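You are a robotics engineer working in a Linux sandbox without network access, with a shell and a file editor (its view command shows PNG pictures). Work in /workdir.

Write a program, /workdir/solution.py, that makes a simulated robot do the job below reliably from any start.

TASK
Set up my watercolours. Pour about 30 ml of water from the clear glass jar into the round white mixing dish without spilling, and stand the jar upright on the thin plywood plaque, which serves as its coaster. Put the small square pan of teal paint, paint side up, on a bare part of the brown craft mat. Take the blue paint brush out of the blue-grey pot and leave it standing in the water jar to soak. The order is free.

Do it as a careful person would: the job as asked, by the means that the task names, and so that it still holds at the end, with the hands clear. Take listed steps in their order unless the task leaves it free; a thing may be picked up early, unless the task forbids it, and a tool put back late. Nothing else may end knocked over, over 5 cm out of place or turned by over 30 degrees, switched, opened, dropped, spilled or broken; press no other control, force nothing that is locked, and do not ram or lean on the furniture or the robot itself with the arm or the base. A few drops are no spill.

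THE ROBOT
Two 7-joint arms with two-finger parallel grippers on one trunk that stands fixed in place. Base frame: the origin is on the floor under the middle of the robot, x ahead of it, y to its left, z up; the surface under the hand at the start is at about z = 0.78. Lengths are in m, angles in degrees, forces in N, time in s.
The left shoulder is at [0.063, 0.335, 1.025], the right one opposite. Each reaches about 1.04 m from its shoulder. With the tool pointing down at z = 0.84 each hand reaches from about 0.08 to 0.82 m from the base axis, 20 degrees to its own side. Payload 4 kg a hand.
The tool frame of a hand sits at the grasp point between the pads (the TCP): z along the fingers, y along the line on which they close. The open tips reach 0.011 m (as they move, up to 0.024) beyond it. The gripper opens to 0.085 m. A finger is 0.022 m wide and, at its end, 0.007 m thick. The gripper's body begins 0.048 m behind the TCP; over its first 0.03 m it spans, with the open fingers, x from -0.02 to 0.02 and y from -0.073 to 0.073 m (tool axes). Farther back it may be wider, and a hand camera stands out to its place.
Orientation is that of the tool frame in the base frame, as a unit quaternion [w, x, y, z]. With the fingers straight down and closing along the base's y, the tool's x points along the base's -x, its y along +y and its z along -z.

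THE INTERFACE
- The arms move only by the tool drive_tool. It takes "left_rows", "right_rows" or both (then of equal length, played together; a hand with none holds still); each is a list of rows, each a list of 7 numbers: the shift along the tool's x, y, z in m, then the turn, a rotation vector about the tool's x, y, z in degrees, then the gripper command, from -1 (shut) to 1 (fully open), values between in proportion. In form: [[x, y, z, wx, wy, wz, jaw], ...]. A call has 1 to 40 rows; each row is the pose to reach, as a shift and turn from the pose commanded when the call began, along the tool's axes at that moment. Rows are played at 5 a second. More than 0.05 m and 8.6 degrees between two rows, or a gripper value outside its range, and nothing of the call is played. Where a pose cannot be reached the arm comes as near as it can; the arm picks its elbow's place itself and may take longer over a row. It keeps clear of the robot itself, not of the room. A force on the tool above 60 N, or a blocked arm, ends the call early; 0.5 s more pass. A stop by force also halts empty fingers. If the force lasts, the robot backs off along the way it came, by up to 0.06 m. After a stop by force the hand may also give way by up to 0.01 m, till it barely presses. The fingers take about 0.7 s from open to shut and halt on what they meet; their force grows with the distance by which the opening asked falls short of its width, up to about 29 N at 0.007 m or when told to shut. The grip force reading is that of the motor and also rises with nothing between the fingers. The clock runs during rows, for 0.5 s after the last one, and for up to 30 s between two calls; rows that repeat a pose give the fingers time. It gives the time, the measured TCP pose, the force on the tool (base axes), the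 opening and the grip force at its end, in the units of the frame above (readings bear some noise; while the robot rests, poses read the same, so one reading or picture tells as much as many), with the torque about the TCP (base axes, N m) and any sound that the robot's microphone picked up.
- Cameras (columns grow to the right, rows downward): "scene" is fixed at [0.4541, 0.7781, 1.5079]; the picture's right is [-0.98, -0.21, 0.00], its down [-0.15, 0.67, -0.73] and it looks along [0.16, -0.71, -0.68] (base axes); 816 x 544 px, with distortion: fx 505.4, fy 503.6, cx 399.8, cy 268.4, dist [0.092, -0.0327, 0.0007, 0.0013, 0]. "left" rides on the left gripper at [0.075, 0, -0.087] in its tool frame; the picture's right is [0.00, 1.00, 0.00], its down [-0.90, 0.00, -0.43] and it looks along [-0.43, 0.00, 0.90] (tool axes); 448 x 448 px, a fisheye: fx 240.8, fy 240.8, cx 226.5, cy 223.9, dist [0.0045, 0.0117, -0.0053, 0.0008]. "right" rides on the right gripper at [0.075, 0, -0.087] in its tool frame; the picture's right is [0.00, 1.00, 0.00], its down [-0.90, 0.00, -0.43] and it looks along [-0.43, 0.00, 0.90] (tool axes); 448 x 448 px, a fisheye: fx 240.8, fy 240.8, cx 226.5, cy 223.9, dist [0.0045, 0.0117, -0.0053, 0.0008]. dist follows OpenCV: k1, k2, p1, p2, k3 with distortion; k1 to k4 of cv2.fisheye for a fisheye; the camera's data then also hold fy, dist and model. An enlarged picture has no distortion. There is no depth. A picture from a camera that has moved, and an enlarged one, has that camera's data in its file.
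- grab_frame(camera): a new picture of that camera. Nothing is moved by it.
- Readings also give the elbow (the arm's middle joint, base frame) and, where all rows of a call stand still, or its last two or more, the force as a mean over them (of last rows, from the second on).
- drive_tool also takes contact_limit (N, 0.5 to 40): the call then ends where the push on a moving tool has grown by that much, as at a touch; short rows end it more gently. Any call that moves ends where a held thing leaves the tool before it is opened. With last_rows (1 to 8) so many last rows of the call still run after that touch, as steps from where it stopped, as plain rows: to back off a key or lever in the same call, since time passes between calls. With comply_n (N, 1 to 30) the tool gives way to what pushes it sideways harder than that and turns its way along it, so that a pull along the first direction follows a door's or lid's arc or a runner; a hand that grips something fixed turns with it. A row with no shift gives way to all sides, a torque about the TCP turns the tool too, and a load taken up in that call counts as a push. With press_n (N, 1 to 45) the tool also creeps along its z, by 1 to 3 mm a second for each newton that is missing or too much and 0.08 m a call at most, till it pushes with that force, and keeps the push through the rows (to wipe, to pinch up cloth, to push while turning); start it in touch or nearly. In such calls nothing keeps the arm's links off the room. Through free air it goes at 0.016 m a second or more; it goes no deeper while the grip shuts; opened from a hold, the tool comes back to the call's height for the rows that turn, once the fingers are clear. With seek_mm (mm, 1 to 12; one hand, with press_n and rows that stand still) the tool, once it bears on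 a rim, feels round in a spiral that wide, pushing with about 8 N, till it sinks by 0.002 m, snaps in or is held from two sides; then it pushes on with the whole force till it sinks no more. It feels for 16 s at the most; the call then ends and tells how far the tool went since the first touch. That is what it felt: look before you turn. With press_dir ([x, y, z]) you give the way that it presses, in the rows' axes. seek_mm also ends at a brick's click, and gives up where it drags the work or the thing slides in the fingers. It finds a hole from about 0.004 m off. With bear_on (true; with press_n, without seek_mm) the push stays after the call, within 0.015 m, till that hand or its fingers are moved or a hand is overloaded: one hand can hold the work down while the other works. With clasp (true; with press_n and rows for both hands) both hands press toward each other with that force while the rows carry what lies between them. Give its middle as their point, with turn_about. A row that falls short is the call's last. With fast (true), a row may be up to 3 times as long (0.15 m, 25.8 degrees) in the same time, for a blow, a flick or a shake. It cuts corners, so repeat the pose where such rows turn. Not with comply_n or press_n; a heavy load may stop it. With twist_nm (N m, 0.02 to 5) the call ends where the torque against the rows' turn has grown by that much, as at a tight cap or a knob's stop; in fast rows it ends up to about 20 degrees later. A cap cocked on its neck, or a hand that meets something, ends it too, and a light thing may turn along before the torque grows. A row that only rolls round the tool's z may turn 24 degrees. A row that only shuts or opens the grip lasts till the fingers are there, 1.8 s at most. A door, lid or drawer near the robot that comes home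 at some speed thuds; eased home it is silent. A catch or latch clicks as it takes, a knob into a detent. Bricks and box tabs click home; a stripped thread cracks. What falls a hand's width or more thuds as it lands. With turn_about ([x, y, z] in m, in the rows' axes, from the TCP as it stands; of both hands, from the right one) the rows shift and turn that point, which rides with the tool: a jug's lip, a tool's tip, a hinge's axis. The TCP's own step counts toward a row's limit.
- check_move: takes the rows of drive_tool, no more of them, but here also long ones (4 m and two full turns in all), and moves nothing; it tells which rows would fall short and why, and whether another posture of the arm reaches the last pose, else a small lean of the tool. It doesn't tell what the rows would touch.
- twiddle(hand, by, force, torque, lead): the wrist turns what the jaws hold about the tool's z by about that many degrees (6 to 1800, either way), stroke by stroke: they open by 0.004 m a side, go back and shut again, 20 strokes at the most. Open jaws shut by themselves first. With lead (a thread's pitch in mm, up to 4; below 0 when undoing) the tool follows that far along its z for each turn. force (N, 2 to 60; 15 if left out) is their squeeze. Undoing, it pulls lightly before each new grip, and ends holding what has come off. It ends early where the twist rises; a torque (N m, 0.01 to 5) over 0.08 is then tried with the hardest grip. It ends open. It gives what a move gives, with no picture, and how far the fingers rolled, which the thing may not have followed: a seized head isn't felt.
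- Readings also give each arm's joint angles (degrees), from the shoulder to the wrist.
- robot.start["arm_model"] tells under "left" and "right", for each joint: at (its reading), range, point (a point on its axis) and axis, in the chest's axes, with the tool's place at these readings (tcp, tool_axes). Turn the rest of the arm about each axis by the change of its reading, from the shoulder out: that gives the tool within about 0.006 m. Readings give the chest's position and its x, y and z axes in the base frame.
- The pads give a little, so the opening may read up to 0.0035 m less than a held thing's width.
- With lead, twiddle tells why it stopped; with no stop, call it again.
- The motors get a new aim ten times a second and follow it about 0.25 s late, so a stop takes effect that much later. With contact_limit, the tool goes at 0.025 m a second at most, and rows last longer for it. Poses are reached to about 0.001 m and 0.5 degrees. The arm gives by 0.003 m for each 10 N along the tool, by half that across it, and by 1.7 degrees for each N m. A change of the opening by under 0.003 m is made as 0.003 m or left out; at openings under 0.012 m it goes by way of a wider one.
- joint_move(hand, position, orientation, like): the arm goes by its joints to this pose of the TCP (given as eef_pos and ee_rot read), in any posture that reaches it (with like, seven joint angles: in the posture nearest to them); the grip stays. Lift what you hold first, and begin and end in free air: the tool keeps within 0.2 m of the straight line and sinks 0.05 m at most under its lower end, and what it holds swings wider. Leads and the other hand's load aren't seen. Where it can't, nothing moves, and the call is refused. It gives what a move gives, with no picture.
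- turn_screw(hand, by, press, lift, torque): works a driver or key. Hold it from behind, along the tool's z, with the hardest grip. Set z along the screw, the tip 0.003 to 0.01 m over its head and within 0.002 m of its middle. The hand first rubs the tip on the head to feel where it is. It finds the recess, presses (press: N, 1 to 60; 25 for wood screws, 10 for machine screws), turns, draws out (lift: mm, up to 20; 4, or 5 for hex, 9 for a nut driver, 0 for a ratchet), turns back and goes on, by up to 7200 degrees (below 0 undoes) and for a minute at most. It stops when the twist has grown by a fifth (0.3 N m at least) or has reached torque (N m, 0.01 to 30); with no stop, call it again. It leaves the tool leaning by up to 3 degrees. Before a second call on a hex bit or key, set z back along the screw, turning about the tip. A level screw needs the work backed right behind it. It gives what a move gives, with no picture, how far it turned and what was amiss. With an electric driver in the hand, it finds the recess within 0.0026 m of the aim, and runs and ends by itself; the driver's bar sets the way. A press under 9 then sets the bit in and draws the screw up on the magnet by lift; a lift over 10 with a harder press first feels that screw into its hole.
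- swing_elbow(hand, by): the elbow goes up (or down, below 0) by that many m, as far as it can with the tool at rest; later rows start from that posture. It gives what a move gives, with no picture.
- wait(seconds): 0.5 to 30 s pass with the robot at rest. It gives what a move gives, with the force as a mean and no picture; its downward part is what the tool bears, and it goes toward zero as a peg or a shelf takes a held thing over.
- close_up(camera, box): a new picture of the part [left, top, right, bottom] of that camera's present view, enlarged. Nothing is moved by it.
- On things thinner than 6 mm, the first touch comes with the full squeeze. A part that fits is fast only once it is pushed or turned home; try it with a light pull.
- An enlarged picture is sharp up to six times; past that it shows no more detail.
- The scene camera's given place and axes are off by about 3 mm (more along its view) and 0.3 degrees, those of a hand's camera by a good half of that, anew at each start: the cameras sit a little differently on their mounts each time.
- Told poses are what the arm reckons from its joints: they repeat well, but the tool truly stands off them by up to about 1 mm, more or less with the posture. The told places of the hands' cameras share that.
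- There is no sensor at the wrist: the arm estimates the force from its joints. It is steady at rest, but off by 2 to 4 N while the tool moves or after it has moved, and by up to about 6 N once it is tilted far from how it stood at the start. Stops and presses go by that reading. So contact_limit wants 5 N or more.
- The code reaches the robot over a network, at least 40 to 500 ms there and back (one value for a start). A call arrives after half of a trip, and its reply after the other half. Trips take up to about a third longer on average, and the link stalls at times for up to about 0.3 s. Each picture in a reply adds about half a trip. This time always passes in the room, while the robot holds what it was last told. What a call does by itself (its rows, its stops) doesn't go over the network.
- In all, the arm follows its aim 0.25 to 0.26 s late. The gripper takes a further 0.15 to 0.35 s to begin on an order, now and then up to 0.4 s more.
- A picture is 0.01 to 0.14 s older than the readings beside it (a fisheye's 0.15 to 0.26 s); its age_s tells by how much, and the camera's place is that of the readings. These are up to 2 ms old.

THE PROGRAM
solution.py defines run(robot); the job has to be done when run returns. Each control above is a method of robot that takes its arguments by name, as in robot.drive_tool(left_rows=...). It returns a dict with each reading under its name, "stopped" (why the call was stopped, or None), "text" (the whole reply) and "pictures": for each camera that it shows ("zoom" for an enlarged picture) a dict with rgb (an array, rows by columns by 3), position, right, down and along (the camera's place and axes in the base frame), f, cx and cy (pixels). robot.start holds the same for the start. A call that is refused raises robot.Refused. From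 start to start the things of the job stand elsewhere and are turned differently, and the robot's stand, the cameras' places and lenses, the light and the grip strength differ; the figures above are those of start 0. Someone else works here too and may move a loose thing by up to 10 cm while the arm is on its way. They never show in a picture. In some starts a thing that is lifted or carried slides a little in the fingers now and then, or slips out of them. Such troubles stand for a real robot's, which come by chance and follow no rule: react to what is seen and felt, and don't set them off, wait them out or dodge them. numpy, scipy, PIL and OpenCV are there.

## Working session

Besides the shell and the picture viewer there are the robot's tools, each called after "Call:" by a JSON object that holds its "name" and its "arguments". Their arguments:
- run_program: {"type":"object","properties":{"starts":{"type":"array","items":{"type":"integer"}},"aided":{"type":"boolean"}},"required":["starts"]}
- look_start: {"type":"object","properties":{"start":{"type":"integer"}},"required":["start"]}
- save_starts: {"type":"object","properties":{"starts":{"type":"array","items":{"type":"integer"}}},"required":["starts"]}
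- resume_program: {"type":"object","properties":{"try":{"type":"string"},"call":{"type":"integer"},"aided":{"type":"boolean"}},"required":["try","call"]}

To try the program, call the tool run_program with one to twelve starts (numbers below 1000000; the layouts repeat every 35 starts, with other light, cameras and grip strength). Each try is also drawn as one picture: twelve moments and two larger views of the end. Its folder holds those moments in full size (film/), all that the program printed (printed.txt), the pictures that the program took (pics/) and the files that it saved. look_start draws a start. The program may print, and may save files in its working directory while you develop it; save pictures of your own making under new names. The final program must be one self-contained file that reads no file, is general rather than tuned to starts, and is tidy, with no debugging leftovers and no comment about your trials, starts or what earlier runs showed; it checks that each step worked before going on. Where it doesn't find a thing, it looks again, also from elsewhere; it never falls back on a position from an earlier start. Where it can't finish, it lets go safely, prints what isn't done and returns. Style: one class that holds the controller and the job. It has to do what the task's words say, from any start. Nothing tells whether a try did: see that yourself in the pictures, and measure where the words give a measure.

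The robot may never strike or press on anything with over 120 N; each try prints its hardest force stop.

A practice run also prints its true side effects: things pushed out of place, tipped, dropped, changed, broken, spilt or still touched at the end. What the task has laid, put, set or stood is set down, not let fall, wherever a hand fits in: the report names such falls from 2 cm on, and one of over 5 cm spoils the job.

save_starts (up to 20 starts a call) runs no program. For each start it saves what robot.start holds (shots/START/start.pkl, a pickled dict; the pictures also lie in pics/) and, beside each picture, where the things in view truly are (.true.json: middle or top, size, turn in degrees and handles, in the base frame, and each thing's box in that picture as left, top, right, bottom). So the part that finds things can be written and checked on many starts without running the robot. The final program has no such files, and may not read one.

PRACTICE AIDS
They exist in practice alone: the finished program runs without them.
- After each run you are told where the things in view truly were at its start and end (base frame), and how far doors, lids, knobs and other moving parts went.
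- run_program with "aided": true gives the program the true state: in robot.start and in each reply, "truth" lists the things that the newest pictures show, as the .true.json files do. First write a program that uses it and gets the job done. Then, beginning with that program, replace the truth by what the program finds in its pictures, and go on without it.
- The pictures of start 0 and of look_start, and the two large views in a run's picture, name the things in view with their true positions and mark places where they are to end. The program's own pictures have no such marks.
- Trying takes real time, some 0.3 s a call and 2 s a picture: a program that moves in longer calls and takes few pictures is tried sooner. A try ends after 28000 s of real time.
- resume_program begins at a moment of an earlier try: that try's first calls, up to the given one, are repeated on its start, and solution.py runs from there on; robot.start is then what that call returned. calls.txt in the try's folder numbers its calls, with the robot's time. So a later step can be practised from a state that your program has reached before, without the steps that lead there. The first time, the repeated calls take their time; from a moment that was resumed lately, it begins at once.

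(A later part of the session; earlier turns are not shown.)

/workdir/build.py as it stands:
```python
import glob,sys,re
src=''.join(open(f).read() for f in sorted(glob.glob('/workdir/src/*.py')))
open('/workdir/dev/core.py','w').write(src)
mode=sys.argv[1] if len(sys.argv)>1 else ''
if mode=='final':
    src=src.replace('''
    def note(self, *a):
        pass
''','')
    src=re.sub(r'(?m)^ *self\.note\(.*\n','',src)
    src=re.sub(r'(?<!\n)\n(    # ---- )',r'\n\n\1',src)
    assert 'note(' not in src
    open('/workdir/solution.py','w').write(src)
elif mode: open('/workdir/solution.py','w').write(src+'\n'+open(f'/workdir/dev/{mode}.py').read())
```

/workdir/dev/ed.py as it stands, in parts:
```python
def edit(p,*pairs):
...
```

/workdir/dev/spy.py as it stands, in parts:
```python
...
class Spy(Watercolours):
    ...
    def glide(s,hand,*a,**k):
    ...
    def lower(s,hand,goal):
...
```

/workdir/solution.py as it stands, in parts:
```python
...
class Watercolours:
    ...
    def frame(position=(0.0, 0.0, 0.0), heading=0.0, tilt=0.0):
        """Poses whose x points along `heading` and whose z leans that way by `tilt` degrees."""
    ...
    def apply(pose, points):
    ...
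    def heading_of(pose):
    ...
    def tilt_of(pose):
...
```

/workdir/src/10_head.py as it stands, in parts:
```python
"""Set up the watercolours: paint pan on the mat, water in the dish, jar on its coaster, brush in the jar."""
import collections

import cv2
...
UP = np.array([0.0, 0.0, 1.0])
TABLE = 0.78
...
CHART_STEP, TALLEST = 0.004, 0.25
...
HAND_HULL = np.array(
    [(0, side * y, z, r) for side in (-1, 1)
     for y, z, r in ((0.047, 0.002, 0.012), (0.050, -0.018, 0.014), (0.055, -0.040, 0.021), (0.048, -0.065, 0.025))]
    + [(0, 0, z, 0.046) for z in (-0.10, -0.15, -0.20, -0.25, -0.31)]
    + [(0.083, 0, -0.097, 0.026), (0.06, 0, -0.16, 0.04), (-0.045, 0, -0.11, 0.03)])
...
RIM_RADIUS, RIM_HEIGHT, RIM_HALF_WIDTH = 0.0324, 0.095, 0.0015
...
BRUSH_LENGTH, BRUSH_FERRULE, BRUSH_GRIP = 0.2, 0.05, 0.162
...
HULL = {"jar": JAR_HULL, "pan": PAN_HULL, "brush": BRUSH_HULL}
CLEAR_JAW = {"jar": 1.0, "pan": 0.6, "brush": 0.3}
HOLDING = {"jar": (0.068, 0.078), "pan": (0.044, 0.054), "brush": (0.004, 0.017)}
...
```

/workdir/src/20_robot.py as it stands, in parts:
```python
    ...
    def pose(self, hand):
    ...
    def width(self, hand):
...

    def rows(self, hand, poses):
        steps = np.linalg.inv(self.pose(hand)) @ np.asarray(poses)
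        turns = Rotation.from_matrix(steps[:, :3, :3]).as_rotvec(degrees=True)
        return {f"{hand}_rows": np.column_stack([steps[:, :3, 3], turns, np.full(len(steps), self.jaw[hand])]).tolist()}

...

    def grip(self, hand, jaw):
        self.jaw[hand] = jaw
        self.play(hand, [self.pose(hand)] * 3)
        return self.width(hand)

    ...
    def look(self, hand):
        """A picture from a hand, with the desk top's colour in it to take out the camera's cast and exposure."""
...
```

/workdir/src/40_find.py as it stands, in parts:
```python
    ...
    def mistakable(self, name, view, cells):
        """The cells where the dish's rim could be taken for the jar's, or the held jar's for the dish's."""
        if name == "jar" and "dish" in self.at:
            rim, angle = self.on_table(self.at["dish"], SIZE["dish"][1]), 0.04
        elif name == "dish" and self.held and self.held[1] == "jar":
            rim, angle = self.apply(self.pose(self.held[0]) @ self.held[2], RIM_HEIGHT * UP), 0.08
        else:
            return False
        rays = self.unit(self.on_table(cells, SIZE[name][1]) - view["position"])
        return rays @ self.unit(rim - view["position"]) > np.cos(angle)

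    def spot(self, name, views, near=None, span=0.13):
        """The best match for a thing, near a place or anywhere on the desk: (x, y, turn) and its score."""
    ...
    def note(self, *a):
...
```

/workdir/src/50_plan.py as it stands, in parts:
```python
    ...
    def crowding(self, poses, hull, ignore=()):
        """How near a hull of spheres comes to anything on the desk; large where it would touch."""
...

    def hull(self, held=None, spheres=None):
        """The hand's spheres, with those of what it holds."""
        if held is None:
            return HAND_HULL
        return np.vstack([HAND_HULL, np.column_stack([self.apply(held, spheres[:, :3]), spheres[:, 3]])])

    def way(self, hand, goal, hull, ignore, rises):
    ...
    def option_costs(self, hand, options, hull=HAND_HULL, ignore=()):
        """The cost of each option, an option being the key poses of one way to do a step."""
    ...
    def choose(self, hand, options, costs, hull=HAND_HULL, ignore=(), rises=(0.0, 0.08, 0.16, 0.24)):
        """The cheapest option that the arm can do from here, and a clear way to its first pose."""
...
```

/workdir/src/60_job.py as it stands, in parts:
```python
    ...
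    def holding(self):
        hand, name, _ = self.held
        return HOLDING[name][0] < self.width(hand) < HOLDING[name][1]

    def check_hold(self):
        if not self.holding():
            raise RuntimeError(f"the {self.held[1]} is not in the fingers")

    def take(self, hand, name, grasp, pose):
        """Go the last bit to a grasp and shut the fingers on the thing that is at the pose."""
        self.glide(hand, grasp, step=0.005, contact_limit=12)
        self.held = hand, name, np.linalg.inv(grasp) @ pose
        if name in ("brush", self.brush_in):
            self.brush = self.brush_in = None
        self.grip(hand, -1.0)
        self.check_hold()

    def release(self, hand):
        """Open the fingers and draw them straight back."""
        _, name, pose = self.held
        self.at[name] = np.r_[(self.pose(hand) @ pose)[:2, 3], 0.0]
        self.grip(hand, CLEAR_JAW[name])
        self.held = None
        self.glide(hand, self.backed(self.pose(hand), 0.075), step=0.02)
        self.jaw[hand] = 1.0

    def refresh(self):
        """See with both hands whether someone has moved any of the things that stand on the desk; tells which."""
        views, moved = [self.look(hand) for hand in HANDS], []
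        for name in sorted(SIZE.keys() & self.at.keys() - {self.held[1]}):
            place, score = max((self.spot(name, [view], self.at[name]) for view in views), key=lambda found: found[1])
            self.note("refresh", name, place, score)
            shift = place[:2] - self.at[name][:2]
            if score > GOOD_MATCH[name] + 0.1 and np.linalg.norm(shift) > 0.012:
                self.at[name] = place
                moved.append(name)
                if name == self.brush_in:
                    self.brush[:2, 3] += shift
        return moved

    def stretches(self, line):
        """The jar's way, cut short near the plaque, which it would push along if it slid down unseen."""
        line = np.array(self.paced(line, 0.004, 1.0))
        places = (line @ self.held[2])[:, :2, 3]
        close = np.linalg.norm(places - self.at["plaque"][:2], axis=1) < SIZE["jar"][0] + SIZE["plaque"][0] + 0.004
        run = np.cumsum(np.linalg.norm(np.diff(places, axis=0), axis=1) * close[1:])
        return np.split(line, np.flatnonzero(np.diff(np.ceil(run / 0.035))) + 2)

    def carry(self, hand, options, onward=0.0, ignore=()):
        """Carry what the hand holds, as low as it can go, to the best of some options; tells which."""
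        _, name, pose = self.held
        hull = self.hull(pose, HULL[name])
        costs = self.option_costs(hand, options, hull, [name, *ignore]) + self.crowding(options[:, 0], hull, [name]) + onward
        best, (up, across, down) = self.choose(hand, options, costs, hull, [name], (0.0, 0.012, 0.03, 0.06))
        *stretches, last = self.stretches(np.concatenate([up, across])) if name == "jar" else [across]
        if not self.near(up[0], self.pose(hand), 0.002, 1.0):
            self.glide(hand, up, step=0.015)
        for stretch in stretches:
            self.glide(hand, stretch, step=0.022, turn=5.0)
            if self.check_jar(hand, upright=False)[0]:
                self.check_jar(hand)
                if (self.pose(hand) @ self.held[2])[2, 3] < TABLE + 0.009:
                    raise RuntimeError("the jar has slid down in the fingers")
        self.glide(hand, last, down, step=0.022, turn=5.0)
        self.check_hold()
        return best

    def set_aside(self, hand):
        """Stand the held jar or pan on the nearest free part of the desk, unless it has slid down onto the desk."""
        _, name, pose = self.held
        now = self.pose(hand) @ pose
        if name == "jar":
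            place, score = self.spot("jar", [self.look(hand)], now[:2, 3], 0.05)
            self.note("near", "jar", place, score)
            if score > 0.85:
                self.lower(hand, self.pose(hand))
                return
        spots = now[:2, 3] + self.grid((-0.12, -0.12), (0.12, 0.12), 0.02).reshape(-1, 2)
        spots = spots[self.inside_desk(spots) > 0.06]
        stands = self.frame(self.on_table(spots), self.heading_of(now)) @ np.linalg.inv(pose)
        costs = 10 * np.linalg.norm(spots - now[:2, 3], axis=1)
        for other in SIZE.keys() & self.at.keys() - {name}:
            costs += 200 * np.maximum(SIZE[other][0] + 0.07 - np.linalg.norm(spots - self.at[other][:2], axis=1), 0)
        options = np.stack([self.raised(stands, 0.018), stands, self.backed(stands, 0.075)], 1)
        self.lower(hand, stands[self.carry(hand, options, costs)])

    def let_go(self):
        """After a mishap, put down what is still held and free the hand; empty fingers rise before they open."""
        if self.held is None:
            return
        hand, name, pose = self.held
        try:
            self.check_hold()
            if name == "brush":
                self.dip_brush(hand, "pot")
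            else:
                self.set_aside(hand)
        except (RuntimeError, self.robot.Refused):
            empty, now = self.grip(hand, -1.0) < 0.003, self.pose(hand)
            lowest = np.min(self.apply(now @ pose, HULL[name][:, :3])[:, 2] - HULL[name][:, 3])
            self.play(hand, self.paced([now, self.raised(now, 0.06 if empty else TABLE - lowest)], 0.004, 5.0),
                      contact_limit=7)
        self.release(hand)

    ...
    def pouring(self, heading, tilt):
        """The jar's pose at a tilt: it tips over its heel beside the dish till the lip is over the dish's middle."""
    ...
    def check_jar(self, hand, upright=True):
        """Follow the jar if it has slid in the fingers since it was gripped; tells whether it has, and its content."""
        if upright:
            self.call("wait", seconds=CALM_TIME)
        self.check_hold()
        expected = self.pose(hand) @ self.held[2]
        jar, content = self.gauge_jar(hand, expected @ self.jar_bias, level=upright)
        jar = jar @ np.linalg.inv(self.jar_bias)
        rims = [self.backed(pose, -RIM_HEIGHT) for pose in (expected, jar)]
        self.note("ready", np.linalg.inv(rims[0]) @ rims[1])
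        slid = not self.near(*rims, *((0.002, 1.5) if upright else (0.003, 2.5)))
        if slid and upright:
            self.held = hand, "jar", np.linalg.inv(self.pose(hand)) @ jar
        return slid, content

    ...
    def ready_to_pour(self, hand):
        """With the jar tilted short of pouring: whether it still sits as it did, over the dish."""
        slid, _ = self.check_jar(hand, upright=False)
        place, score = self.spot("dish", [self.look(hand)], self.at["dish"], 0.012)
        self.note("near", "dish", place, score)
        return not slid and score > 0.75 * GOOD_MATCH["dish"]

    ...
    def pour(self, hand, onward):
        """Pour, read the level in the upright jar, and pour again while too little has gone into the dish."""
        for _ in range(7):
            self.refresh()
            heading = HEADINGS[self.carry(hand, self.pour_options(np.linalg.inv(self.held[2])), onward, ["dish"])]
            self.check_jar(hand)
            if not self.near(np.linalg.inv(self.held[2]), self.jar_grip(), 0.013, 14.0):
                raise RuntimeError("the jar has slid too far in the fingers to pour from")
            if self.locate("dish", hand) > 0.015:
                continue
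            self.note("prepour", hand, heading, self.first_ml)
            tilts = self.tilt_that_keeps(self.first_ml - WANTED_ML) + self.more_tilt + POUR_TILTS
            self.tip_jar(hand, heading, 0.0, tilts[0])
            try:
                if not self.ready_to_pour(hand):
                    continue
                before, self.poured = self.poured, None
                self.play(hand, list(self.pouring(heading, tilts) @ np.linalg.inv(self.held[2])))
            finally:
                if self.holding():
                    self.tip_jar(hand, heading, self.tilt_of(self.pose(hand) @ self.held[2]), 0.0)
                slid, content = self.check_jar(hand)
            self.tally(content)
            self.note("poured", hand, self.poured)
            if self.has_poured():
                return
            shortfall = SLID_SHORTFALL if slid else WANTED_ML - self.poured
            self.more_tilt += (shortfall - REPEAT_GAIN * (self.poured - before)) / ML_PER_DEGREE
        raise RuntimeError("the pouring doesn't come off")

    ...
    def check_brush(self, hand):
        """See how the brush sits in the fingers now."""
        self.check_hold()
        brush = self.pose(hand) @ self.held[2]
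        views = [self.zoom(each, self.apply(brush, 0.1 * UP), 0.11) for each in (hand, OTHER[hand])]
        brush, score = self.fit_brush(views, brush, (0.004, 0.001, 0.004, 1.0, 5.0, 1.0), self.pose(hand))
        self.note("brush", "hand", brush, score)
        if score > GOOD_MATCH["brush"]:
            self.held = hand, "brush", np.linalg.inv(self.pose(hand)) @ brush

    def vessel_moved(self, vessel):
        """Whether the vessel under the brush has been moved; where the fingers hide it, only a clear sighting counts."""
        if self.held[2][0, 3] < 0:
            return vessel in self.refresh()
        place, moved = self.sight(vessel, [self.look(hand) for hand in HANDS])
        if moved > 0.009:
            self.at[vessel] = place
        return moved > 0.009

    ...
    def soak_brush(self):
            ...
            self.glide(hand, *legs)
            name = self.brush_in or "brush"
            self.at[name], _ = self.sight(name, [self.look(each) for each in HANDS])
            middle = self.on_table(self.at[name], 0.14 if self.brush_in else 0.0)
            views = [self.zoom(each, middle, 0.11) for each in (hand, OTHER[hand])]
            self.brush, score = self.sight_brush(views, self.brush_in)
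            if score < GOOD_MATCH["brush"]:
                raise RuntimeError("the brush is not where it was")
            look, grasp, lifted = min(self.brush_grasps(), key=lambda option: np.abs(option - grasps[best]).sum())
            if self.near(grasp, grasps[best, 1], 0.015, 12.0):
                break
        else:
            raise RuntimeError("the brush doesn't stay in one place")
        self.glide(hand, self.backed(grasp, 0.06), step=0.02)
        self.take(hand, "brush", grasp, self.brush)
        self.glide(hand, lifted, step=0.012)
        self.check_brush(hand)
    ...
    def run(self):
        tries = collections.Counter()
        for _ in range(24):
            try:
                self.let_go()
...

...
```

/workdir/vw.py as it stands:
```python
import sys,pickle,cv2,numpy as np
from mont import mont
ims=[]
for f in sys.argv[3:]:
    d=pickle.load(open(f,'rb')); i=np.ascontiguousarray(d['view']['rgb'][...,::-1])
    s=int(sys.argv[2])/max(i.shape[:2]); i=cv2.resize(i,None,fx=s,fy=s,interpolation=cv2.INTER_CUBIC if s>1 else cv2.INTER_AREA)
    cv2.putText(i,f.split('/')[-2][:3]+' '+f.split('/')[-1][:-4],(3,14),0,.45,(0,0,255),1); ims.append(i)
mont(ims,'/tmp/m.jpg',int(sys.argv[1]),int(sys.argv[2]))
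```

```bash
cd /workdir && grep "gauge False\|ready\|poured" runs/027_start102/log.txt | cut -c1-120; python3 vw.py 2 600 $(ls runs/027_start102/v*_zoom.pkl | tail -1)
```

```text
[115 t=207 r=57] gauge False [-2.6  1.  -3.7] tilt 0.3 0 ml 110.1 [1.]
[122 t=213 r=75] gauge False [-1.3  1.4 -4. ] tilt 0.8 0 ml 0 [1.]
[122 t=213 r=75] ready [-0.2  1.  -1. ] [-0.2 -0.4 -0. ]
[124 t=215 r=80] gauge False [-1.8  0.9 -4. ] tilt 0.6 0 ml 0 [1.]
[124 t=215 r=80] ready [ 0.1  1.  -1.1] [-0.1 -0.3 -0. ]
[128 t=228 r=118] gauge False [-0.5  1.1 -3.6] tilt 0.5 0 ml 107.9 [1.]
[128 t=228 r=118] ready [-0.   1.2 -1. ] [-0.2 -0.  -0. ]
[131 t=234 r=149] gauge False [-2.3  4.6 -0.9] tilt 61.3 60 ml 0 [0.68]
[131 t=234 r=149] ready [ 1.2  1.  -2.3] [0.1 1.7 0. ]
[136 t=246 r=230] gauge False [-0.7  1.2 -3.2] tilt 0.4 0 ml 79.2 [1.]
[136 t=246 r=230] ready [ 0.2  0.7 -1.3] [-0.2  0.2 -0. ]
[136 t=246 r=230] poured left 30.88
[142 t=256 r=262] gauge False [-1.4  0.7 -4.1] tilt 0.5 0 ml 0 [1.]
[142 t=256 r=262] ready [ 0.1  0.7 -0.8] [-0.  -0.2 -0. ]
[144 t=258 r=266] gauge False [-1.6  0.6 -3.6] tilt 0.7 0 ml 0 [1.]
[144 t=258 r=266] ready [ 0.2  0.7 -1.1] [-0.1 -0.4 -0. ]
[146 t=259 r=271] gauge False [-1.5  1.5 -3.9] tilt 0.6 0 ml 0 [1.]
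[146 t=259 r=271] ready [ 0.2  0.4 -1.1] [-0.1 -0.3 -0. ]
[151 t=266 r=289] gauge False [-1.8  1.2 -4.1] tilt 0.3 0 ml 79.8 [1.]
[151 t=266 r=289] ready [ 0.3  0.8 -1. ] [-0.2  0.2 -0. ]
```

View /tmp/m.jpg

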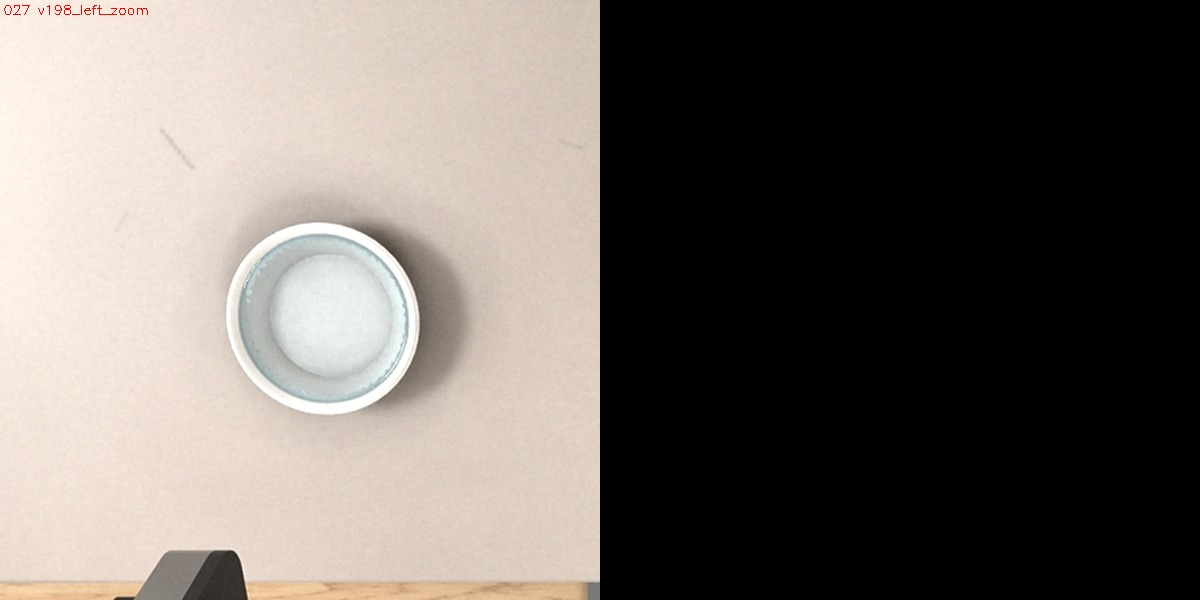

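```bash
cd /workdir && python3 build.py final && python3 -m pyflakes solution.py 2>&1 | head; python3 - <<'E'
import ast,re
src=open('/workdir/solution.py').read()
print(len(src.splitlines()),'lines')
for i,l in enumerate(src.splitlines(),1):
    if len(l)>120: print(i,len(l),l[:140])
t=ast.parse(src)
# unused constants, methods, locals
names=[n.id for n in ast.walk(t) if isinstance(n,ast.Name) and isinstance(n.ctx,ast.Load)]
attrs=[n.attr for n in ast.walk(t) if isinstance(n,ast.Attribute) and isinstance(n.ctx,ast.Load)]
for n in t.body:
    if isinstance(n,ast.Assign):
        for x in ast.walk(n.targets[0]):
            if isinstance(x,ast.Name) and x.id not in names: print('unused const',x.id)
for f in ast.walk(t):
    if isinstance(f,ast.FunctionDef):
        if f.name not in attrs and f.name not in names: print('unused def',f.name)
        st={n.id for n in ast.walk(f) if isinstance(n,ast.Name) and isinstance(n.ctx,ast.Store)}|{a.arg for a in f.args.args}
        ld={n.id for n in ast.walk(f) if isinstance(n,ast.Name) and isinstance(n.ctx,ast.Load)}
        if st-ld-{'_','self'}: print(f.name,st-ld-{'_','self'})
print({n.attr for n in ast.walk(t) if isinstance(n,ast.Attribute) and isinstance(n.ctx,ast.Store)}-set(attrs))
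E
grep -n "^\s*#" solution.py
```

```text
python3.13: No module named pyflakes
1155 lines
207 122         view["desk"] = np.median(colours, 0) if len(colours) > 500 or hand not in self.views else self.views[hand]["desk"]
486 128         along = np.r_[BRUSH_FERRULE - 0.006, np.linspace(BRUSH_FERRULE + 0.006, BRUSH_LENGTH - 0.003, 16), BRUSH_LENGTH + 0.005]
499 122         """Shake some guesses at the brush's pose, in the axes `about`, till it fits the pictures; gives it and its score.
553 125         return (np.abs(red) < 0.07) & (np.abs(yellow) < 0.08) & (light > -0.6), light > -0.45, (yellow > 0.09) & (red > 0.04)
584 125             bare, nearest = np.where(distance < nearest, brown & (outside_mat < -0.005), bare), np.minimum(nearest, distance)
585 126         self.bare_mat = np.maximum(self.bare_mat, ndimage.distance_transform_edt(ndimage.median_filter(bare, 3)) * CHART_STEP)
775 125         costs = self.option_costs(hand, options, hull, [name, *ignore]) + self.crowding(options[:, 0], hull, [name]) + onward
943 128         self.glide(hand, self.pouring(heading, np.linspace(start, end, 16)) @ np.linalg.inv(self.held[2]), step=0.012, turn=3.0)
1060 121         """Whether the vessel under the brush has been moved; where the fingers hide it, only a clear sighting counts."""
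unused def __init__
outline_score {'total'}
set_aside {'place'}
ready_to_pour {'place'}
soak_brush {'look'}
set()
18:# The arm, and its hand as spheres in the tool frame.
29:# Weights on log red, green and blue.
39:# Radius and height of an upright cylinder around each loose thing.
42:# The outline by which a thing is known: half length, half width, corner radius, height, colour, contrast.
53:# The jar, and how it is held and poured from.
62:# Tilts, row by row, about the one that would leave the right amount in the jar at rest. The pour is brisk and
63:# is cut off sharply, since a trickle runs down the outside of the glass.
65:# For topping up: what a degree more of tilt yields, the share of its yield that a pour adds if it is repeated,
66:# and the ml that are made up for by more tilt if the jar slid while it poured.
72:# The brush's frame has its origin at the tip of the bristles and its z along the handle.
75:# A brush at rest in a vessel: how far its tip is from the axis, the tip's height, and its tilt.
78:# Of each thing that is carried: its spheres, the openings at which the fingers hold it, and the jaw that clears it.
102:    # ---- the robot ----
222:    # ---- geometry ----
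287:    # ---- pictures ----
312:    # ---- finding things ----
627:    # ---- planning ----
722:    # ---- taking and leaving things ----
826:    # ---- the paint pan ----
868:    # ---- the jar ----
1027:    # ---- the brush ----
1118:    # ---- the job ----
```

```bash
cd /workdir && cp -r src /tmp/src_bak_027 && cat > /tmp/e.py <<'E'
from ed import *
edit('10_head.py',
("import collections\n","from collections import Counter\nfrom types import SimpleNamespace\n"),
)
edit('20_robot.py',
("{self.held[1]}","{self.held.name}"),
("""        view["desk"] = np.median(colours, 0) if len(colours) > 500 or hand not in self.views else self.views[hand]["desk"]
""","""        hidden = len(colours) <= 500 and hand in self.views
        view["desk"] = self.views[hand]["desk"] if hidden else np.median(colours, 0)
"""),
("""    def rows(self, hand, poses):
""","""    def held_pose(self):
        \"\"\"Where the held thing is; its `grip` is the tool's pose in the thing's own frame.\"\"\"
        return self.pose(self.held.hand) @ np.linalg.inv(self.held.grip)

    def rows(self, hand, poses):
"""),
)
edit('40_find.py',
("""self.held[1] == "jar":
            rim, angle = self.apply(self.pose(self.held[0]) @ self.held[2], RIM_HEIGHT * UP), 0.08""",
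"""self.held.name == "jar":
            rim, angle = self.apply(self.held_pose(), RIM_HEIGHT * UP), 0.08"""),
("""        along = np.r_[BRUSH_FERRULE - 0.006, np.linspace(BRUSH_FERRULE + 0.006, BRUSH_LENGTH - 0.003, 16), BRUSH_LENGTH + 0.005]
""","""        handle = np.linspace(BRUSH_FERRULE + 0.006, BRUSH_LENGTH - 0.003, 16)
        along = np.r_[BRUSH_FERRULE - 0.006, handle, BRUSH_LENGTH + 0.005]
"""),
("""Shake some guesses at the brush's pose, in the axes `about`, till it fits the pictures; gives it and its score.
""","""Vary some guesses at the brush's pose, in the axes `about`, to fit the pictures; gives it and its score.
"""),
("""        return (np.abs(red) < 0.07) & (np.abs(yellow) < 0.08) & (light > -0.6), light > -0.45, (yellow > 0.09) & (red > 0.04)
""","""        plain = (np.abs(red) < 0.07) & (np.abs(yellow) < 0.08) & (light > -0.6)
        return plain, light > -0.45, (yellow > 0.09) & (red > 0.04)
"""),
("""            bare, nearest = np.where(distance < nearest, brown & (outside_mat < -0.005), bare), np.minimum(nearest, distance)
        self.bare_mat = np.maximum(self.bare_mat, ndimage.distance_transform_edt(ndimage.median_filter(bare, 3)) * CHART_STEP)
""","""            bare = np.where(distance < nearest, brown & (outside_mat < -0.005), bare)
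            nearest = np.minimum(nearest, distance)
        bare_around = ndimage.distance_transform_edt(ndimage.median_filter(bare, 3)) * CHART_STEP
        self.bare_mat = np.maximum(self.bare_mat, bare_around)
"""),
)
edit('50_plan.py',
("""    def hull(self, held=None, spheres=None):
        \"\"\"The hand's spheres, with those of what it holds.\"\"\"
        if held is None:
            return HAND_HULL
        return np.vstack([HAND_HULL, np.column_stack([self.apply(held, spheres[:, :3]), spheres[:, 3]])])
""","""    def loaded_hull(self):
        \"\"\"The hand's spheres, with those of what it holds.\"\"\"
        spheres = HULL[self.held.name]
        centres = self.apply(np.linalg.inv(self.held.grip), spheres[:, :3])
        return np.vstack([HAND_HULL, np.column_stack([centres, spheres[:, 3]])])
"""),
)
edit('60_job.py',
("""        hand, name, _ = self.held
        return HOLDING[name][0] < self.width(hand) < HOLDING[name][1]
""","""        least, most = HOLDING[self.held.name]
        return least < self.width(self.held.hand) < most
"""),
("""f"the {self.held[1]} is not in""","""f"the {self.held.name} is not in"""),
("""        self.held = hand, name, np.linalg.inv(grasp) @ pose
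""","""        self.held = SimpleNamespace(hand=hand, name=name, grip=np.linalg.inv(pose) @ grasp)
"""),
("""        _, name, pose = self.held
        self.at[name] = np.r_[(self.pose(hand) @ pose)[:2, 3], 0.0]
        self.grip(hand, CLEAR_JAW[name])
""","""        self.at[self.held.name] = np.r_[self.held_pose()[:2, 3], 0.0]
        self.set_jaw(hand, CLEAR_JAW[self.held.name])
"""),
("{self.held[1]}):","{self.held.name}):"),
("places = (line @ self.held[2])[:, :2, 3]","places = (line @ np.linalg.inv(self.held.grip))[:, :2, 3]"),
("""        _, name, pose = self.held
        hull = self.hull(pose, HULL[name])
        costs = self.option_costs(hand, options, hull, [name, *ignore]) + self.crowding(options[:, 0], hull, [name]) + onward
        best, (up, across, down) = self.choose(hand, options, costs, hull, [name], (0.0, 0.012, 0.03, 0.06))
""","""        name, hull = self.held.name, self.loaded_hull()
        costs = self.option_costs(hand, options, hull, [name, *ignore]) + self.crowding(options[:, 0], hull, [name])
        best, (up, across, down) = self.choose(hand, options, costs + onward, hull, [name], (0.0, 0.012, 0.03, 0.06))
"""),
("if (self.pose(hand) @ self.held[2])[2, 3] < TABLE + 0.009:","if self.held_pose()[2, 3] < TABLE + 0.009:"),
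("""        _, name, pose = self.held
        now = self.pose(hand) @ pose
        if name == "jar":
            place, score = self.spot("jar", [self.look(hand)], now[:2, 3], 0.05)
            self.note("near", "jar", place, score)
            if score > 0.85:
                self.lower(hand, self.pose(hand))
                return
""","""        name, now = self.held.name, self.held_pose()
        if name == "jar" and self.spot("jar", [self.look(hand)], now[:2, 3], 0.05)[1] > 0.85:
            self.lower(hand, self.pose(hand))
            return
"""),
("self.heading_of(now)) @ np.linalg.inv(pose)","self.heading_of(now)) @ self.held.grip"),
("""        hand, name, pose = self.held
        try:""","""        hand, name = self.held.hand, self.held.name
        try:"""),
("empty, now = self.grip(hand, -1.0)","empty, now = self.set_jaw(hand, -1.0)"),
("self.apply(now @ pose, HULL[name][:, :3])","self.apply(self.held_pose(), HULL[name][:, :3])"),
("        self.grip(hand, -1.0)\n","        self.set_jaw(hand, -1.0)\n"),
("expected = self.pose(hand) @ self.held[2]","expected = self.held_pose()"),
("""self.held = hand, "jar", np.linalg.inv(self.pose(hand)) @ jar""","self.held.grip = np.linalg.inv(jar) @ self.pose(hand)"),
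("""        self.glide(hand, self.pouring(heading, np.linspace(start, end, 16)) @ np.linalg.inv(self.held[2]), step=0.012, turn=3.0)
""","""        self.glide(hand, self.pouring(heading, np.linspace(start, end, 16)) @ self.held.grip, step=0.012, turn=3.0)
"""),
("""        place, score = self.spot("dish", [self.look(hand)], self.at["dish"], 0.012)
        self.note("near", "dish", place, score)
""","""        _, score = self.spot("dish", [self.look(hand)], self.at["dish"], 0.012)
        self.note("dishscore", score)
"""),
("self.tilt_of(self.pose(hand) @ self.held[2])","self.tilt_of(self.held_pose())"),
("brush = self.pose(hand) @ self.held[2]","brush = self.held_pose()"),
("""self.held = hand, "brush", np.linalg.inv(self.pose(hand)) @ brush""","self.held.grip = np.linalg.inv(brush) @ self.pose(hand)"),
("""Whether the vessel under the brush has been moved; where the fingers hide it, only a clear sighting counts.""",
"""Whether the vessel under the brush has moved; where the fingers hide it, only a clear sighting counts."""),
("if self.held[2][0, 3] < 0:","if np.linalg.inv(self.held.grip)[0, 3] < 0:"),
("look, grasp, lifted = min(","_, grasp, lifted = min("),
("collections.Counter()","Counter()"),
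)
p='/workdir/src/60_job.py'; s=open(p).read(); s=s.replace('np.linalg.inv(self.held[2])','self.held.grip'); open(p,'w').write(s)
edit('20_robot.py',("def grip(self, hand, jaw):","def set_jaw(self, hand, jaw):"))
E
./py /tmp/e.py; grep -n "held\[\|self\.grip(\|self\.hull(" src/*.py dev/spy.py dev/drop1.py; python3 build.py final; awk 'length>120' solution.py; sed -n 1,12p solution.py
```

```text
dev/drop1.py:5:        if s.held[1]=='brush' and not s.dropped:
"""Set up the watercolours: paint pan on the mat, water in the dish, jar on its coaster, brush in the jar."""
from collections import Counter
from types import SimpleNamespace

import cv2
import numpy as np
from scipy import ndimage
from scipy.spatial.transform import Rotation

HANDS = ("left", "right")
SIDE = {"left": 1.0, "right": -1.0}
OTHER = {"left": "right", "right": "left"}
```

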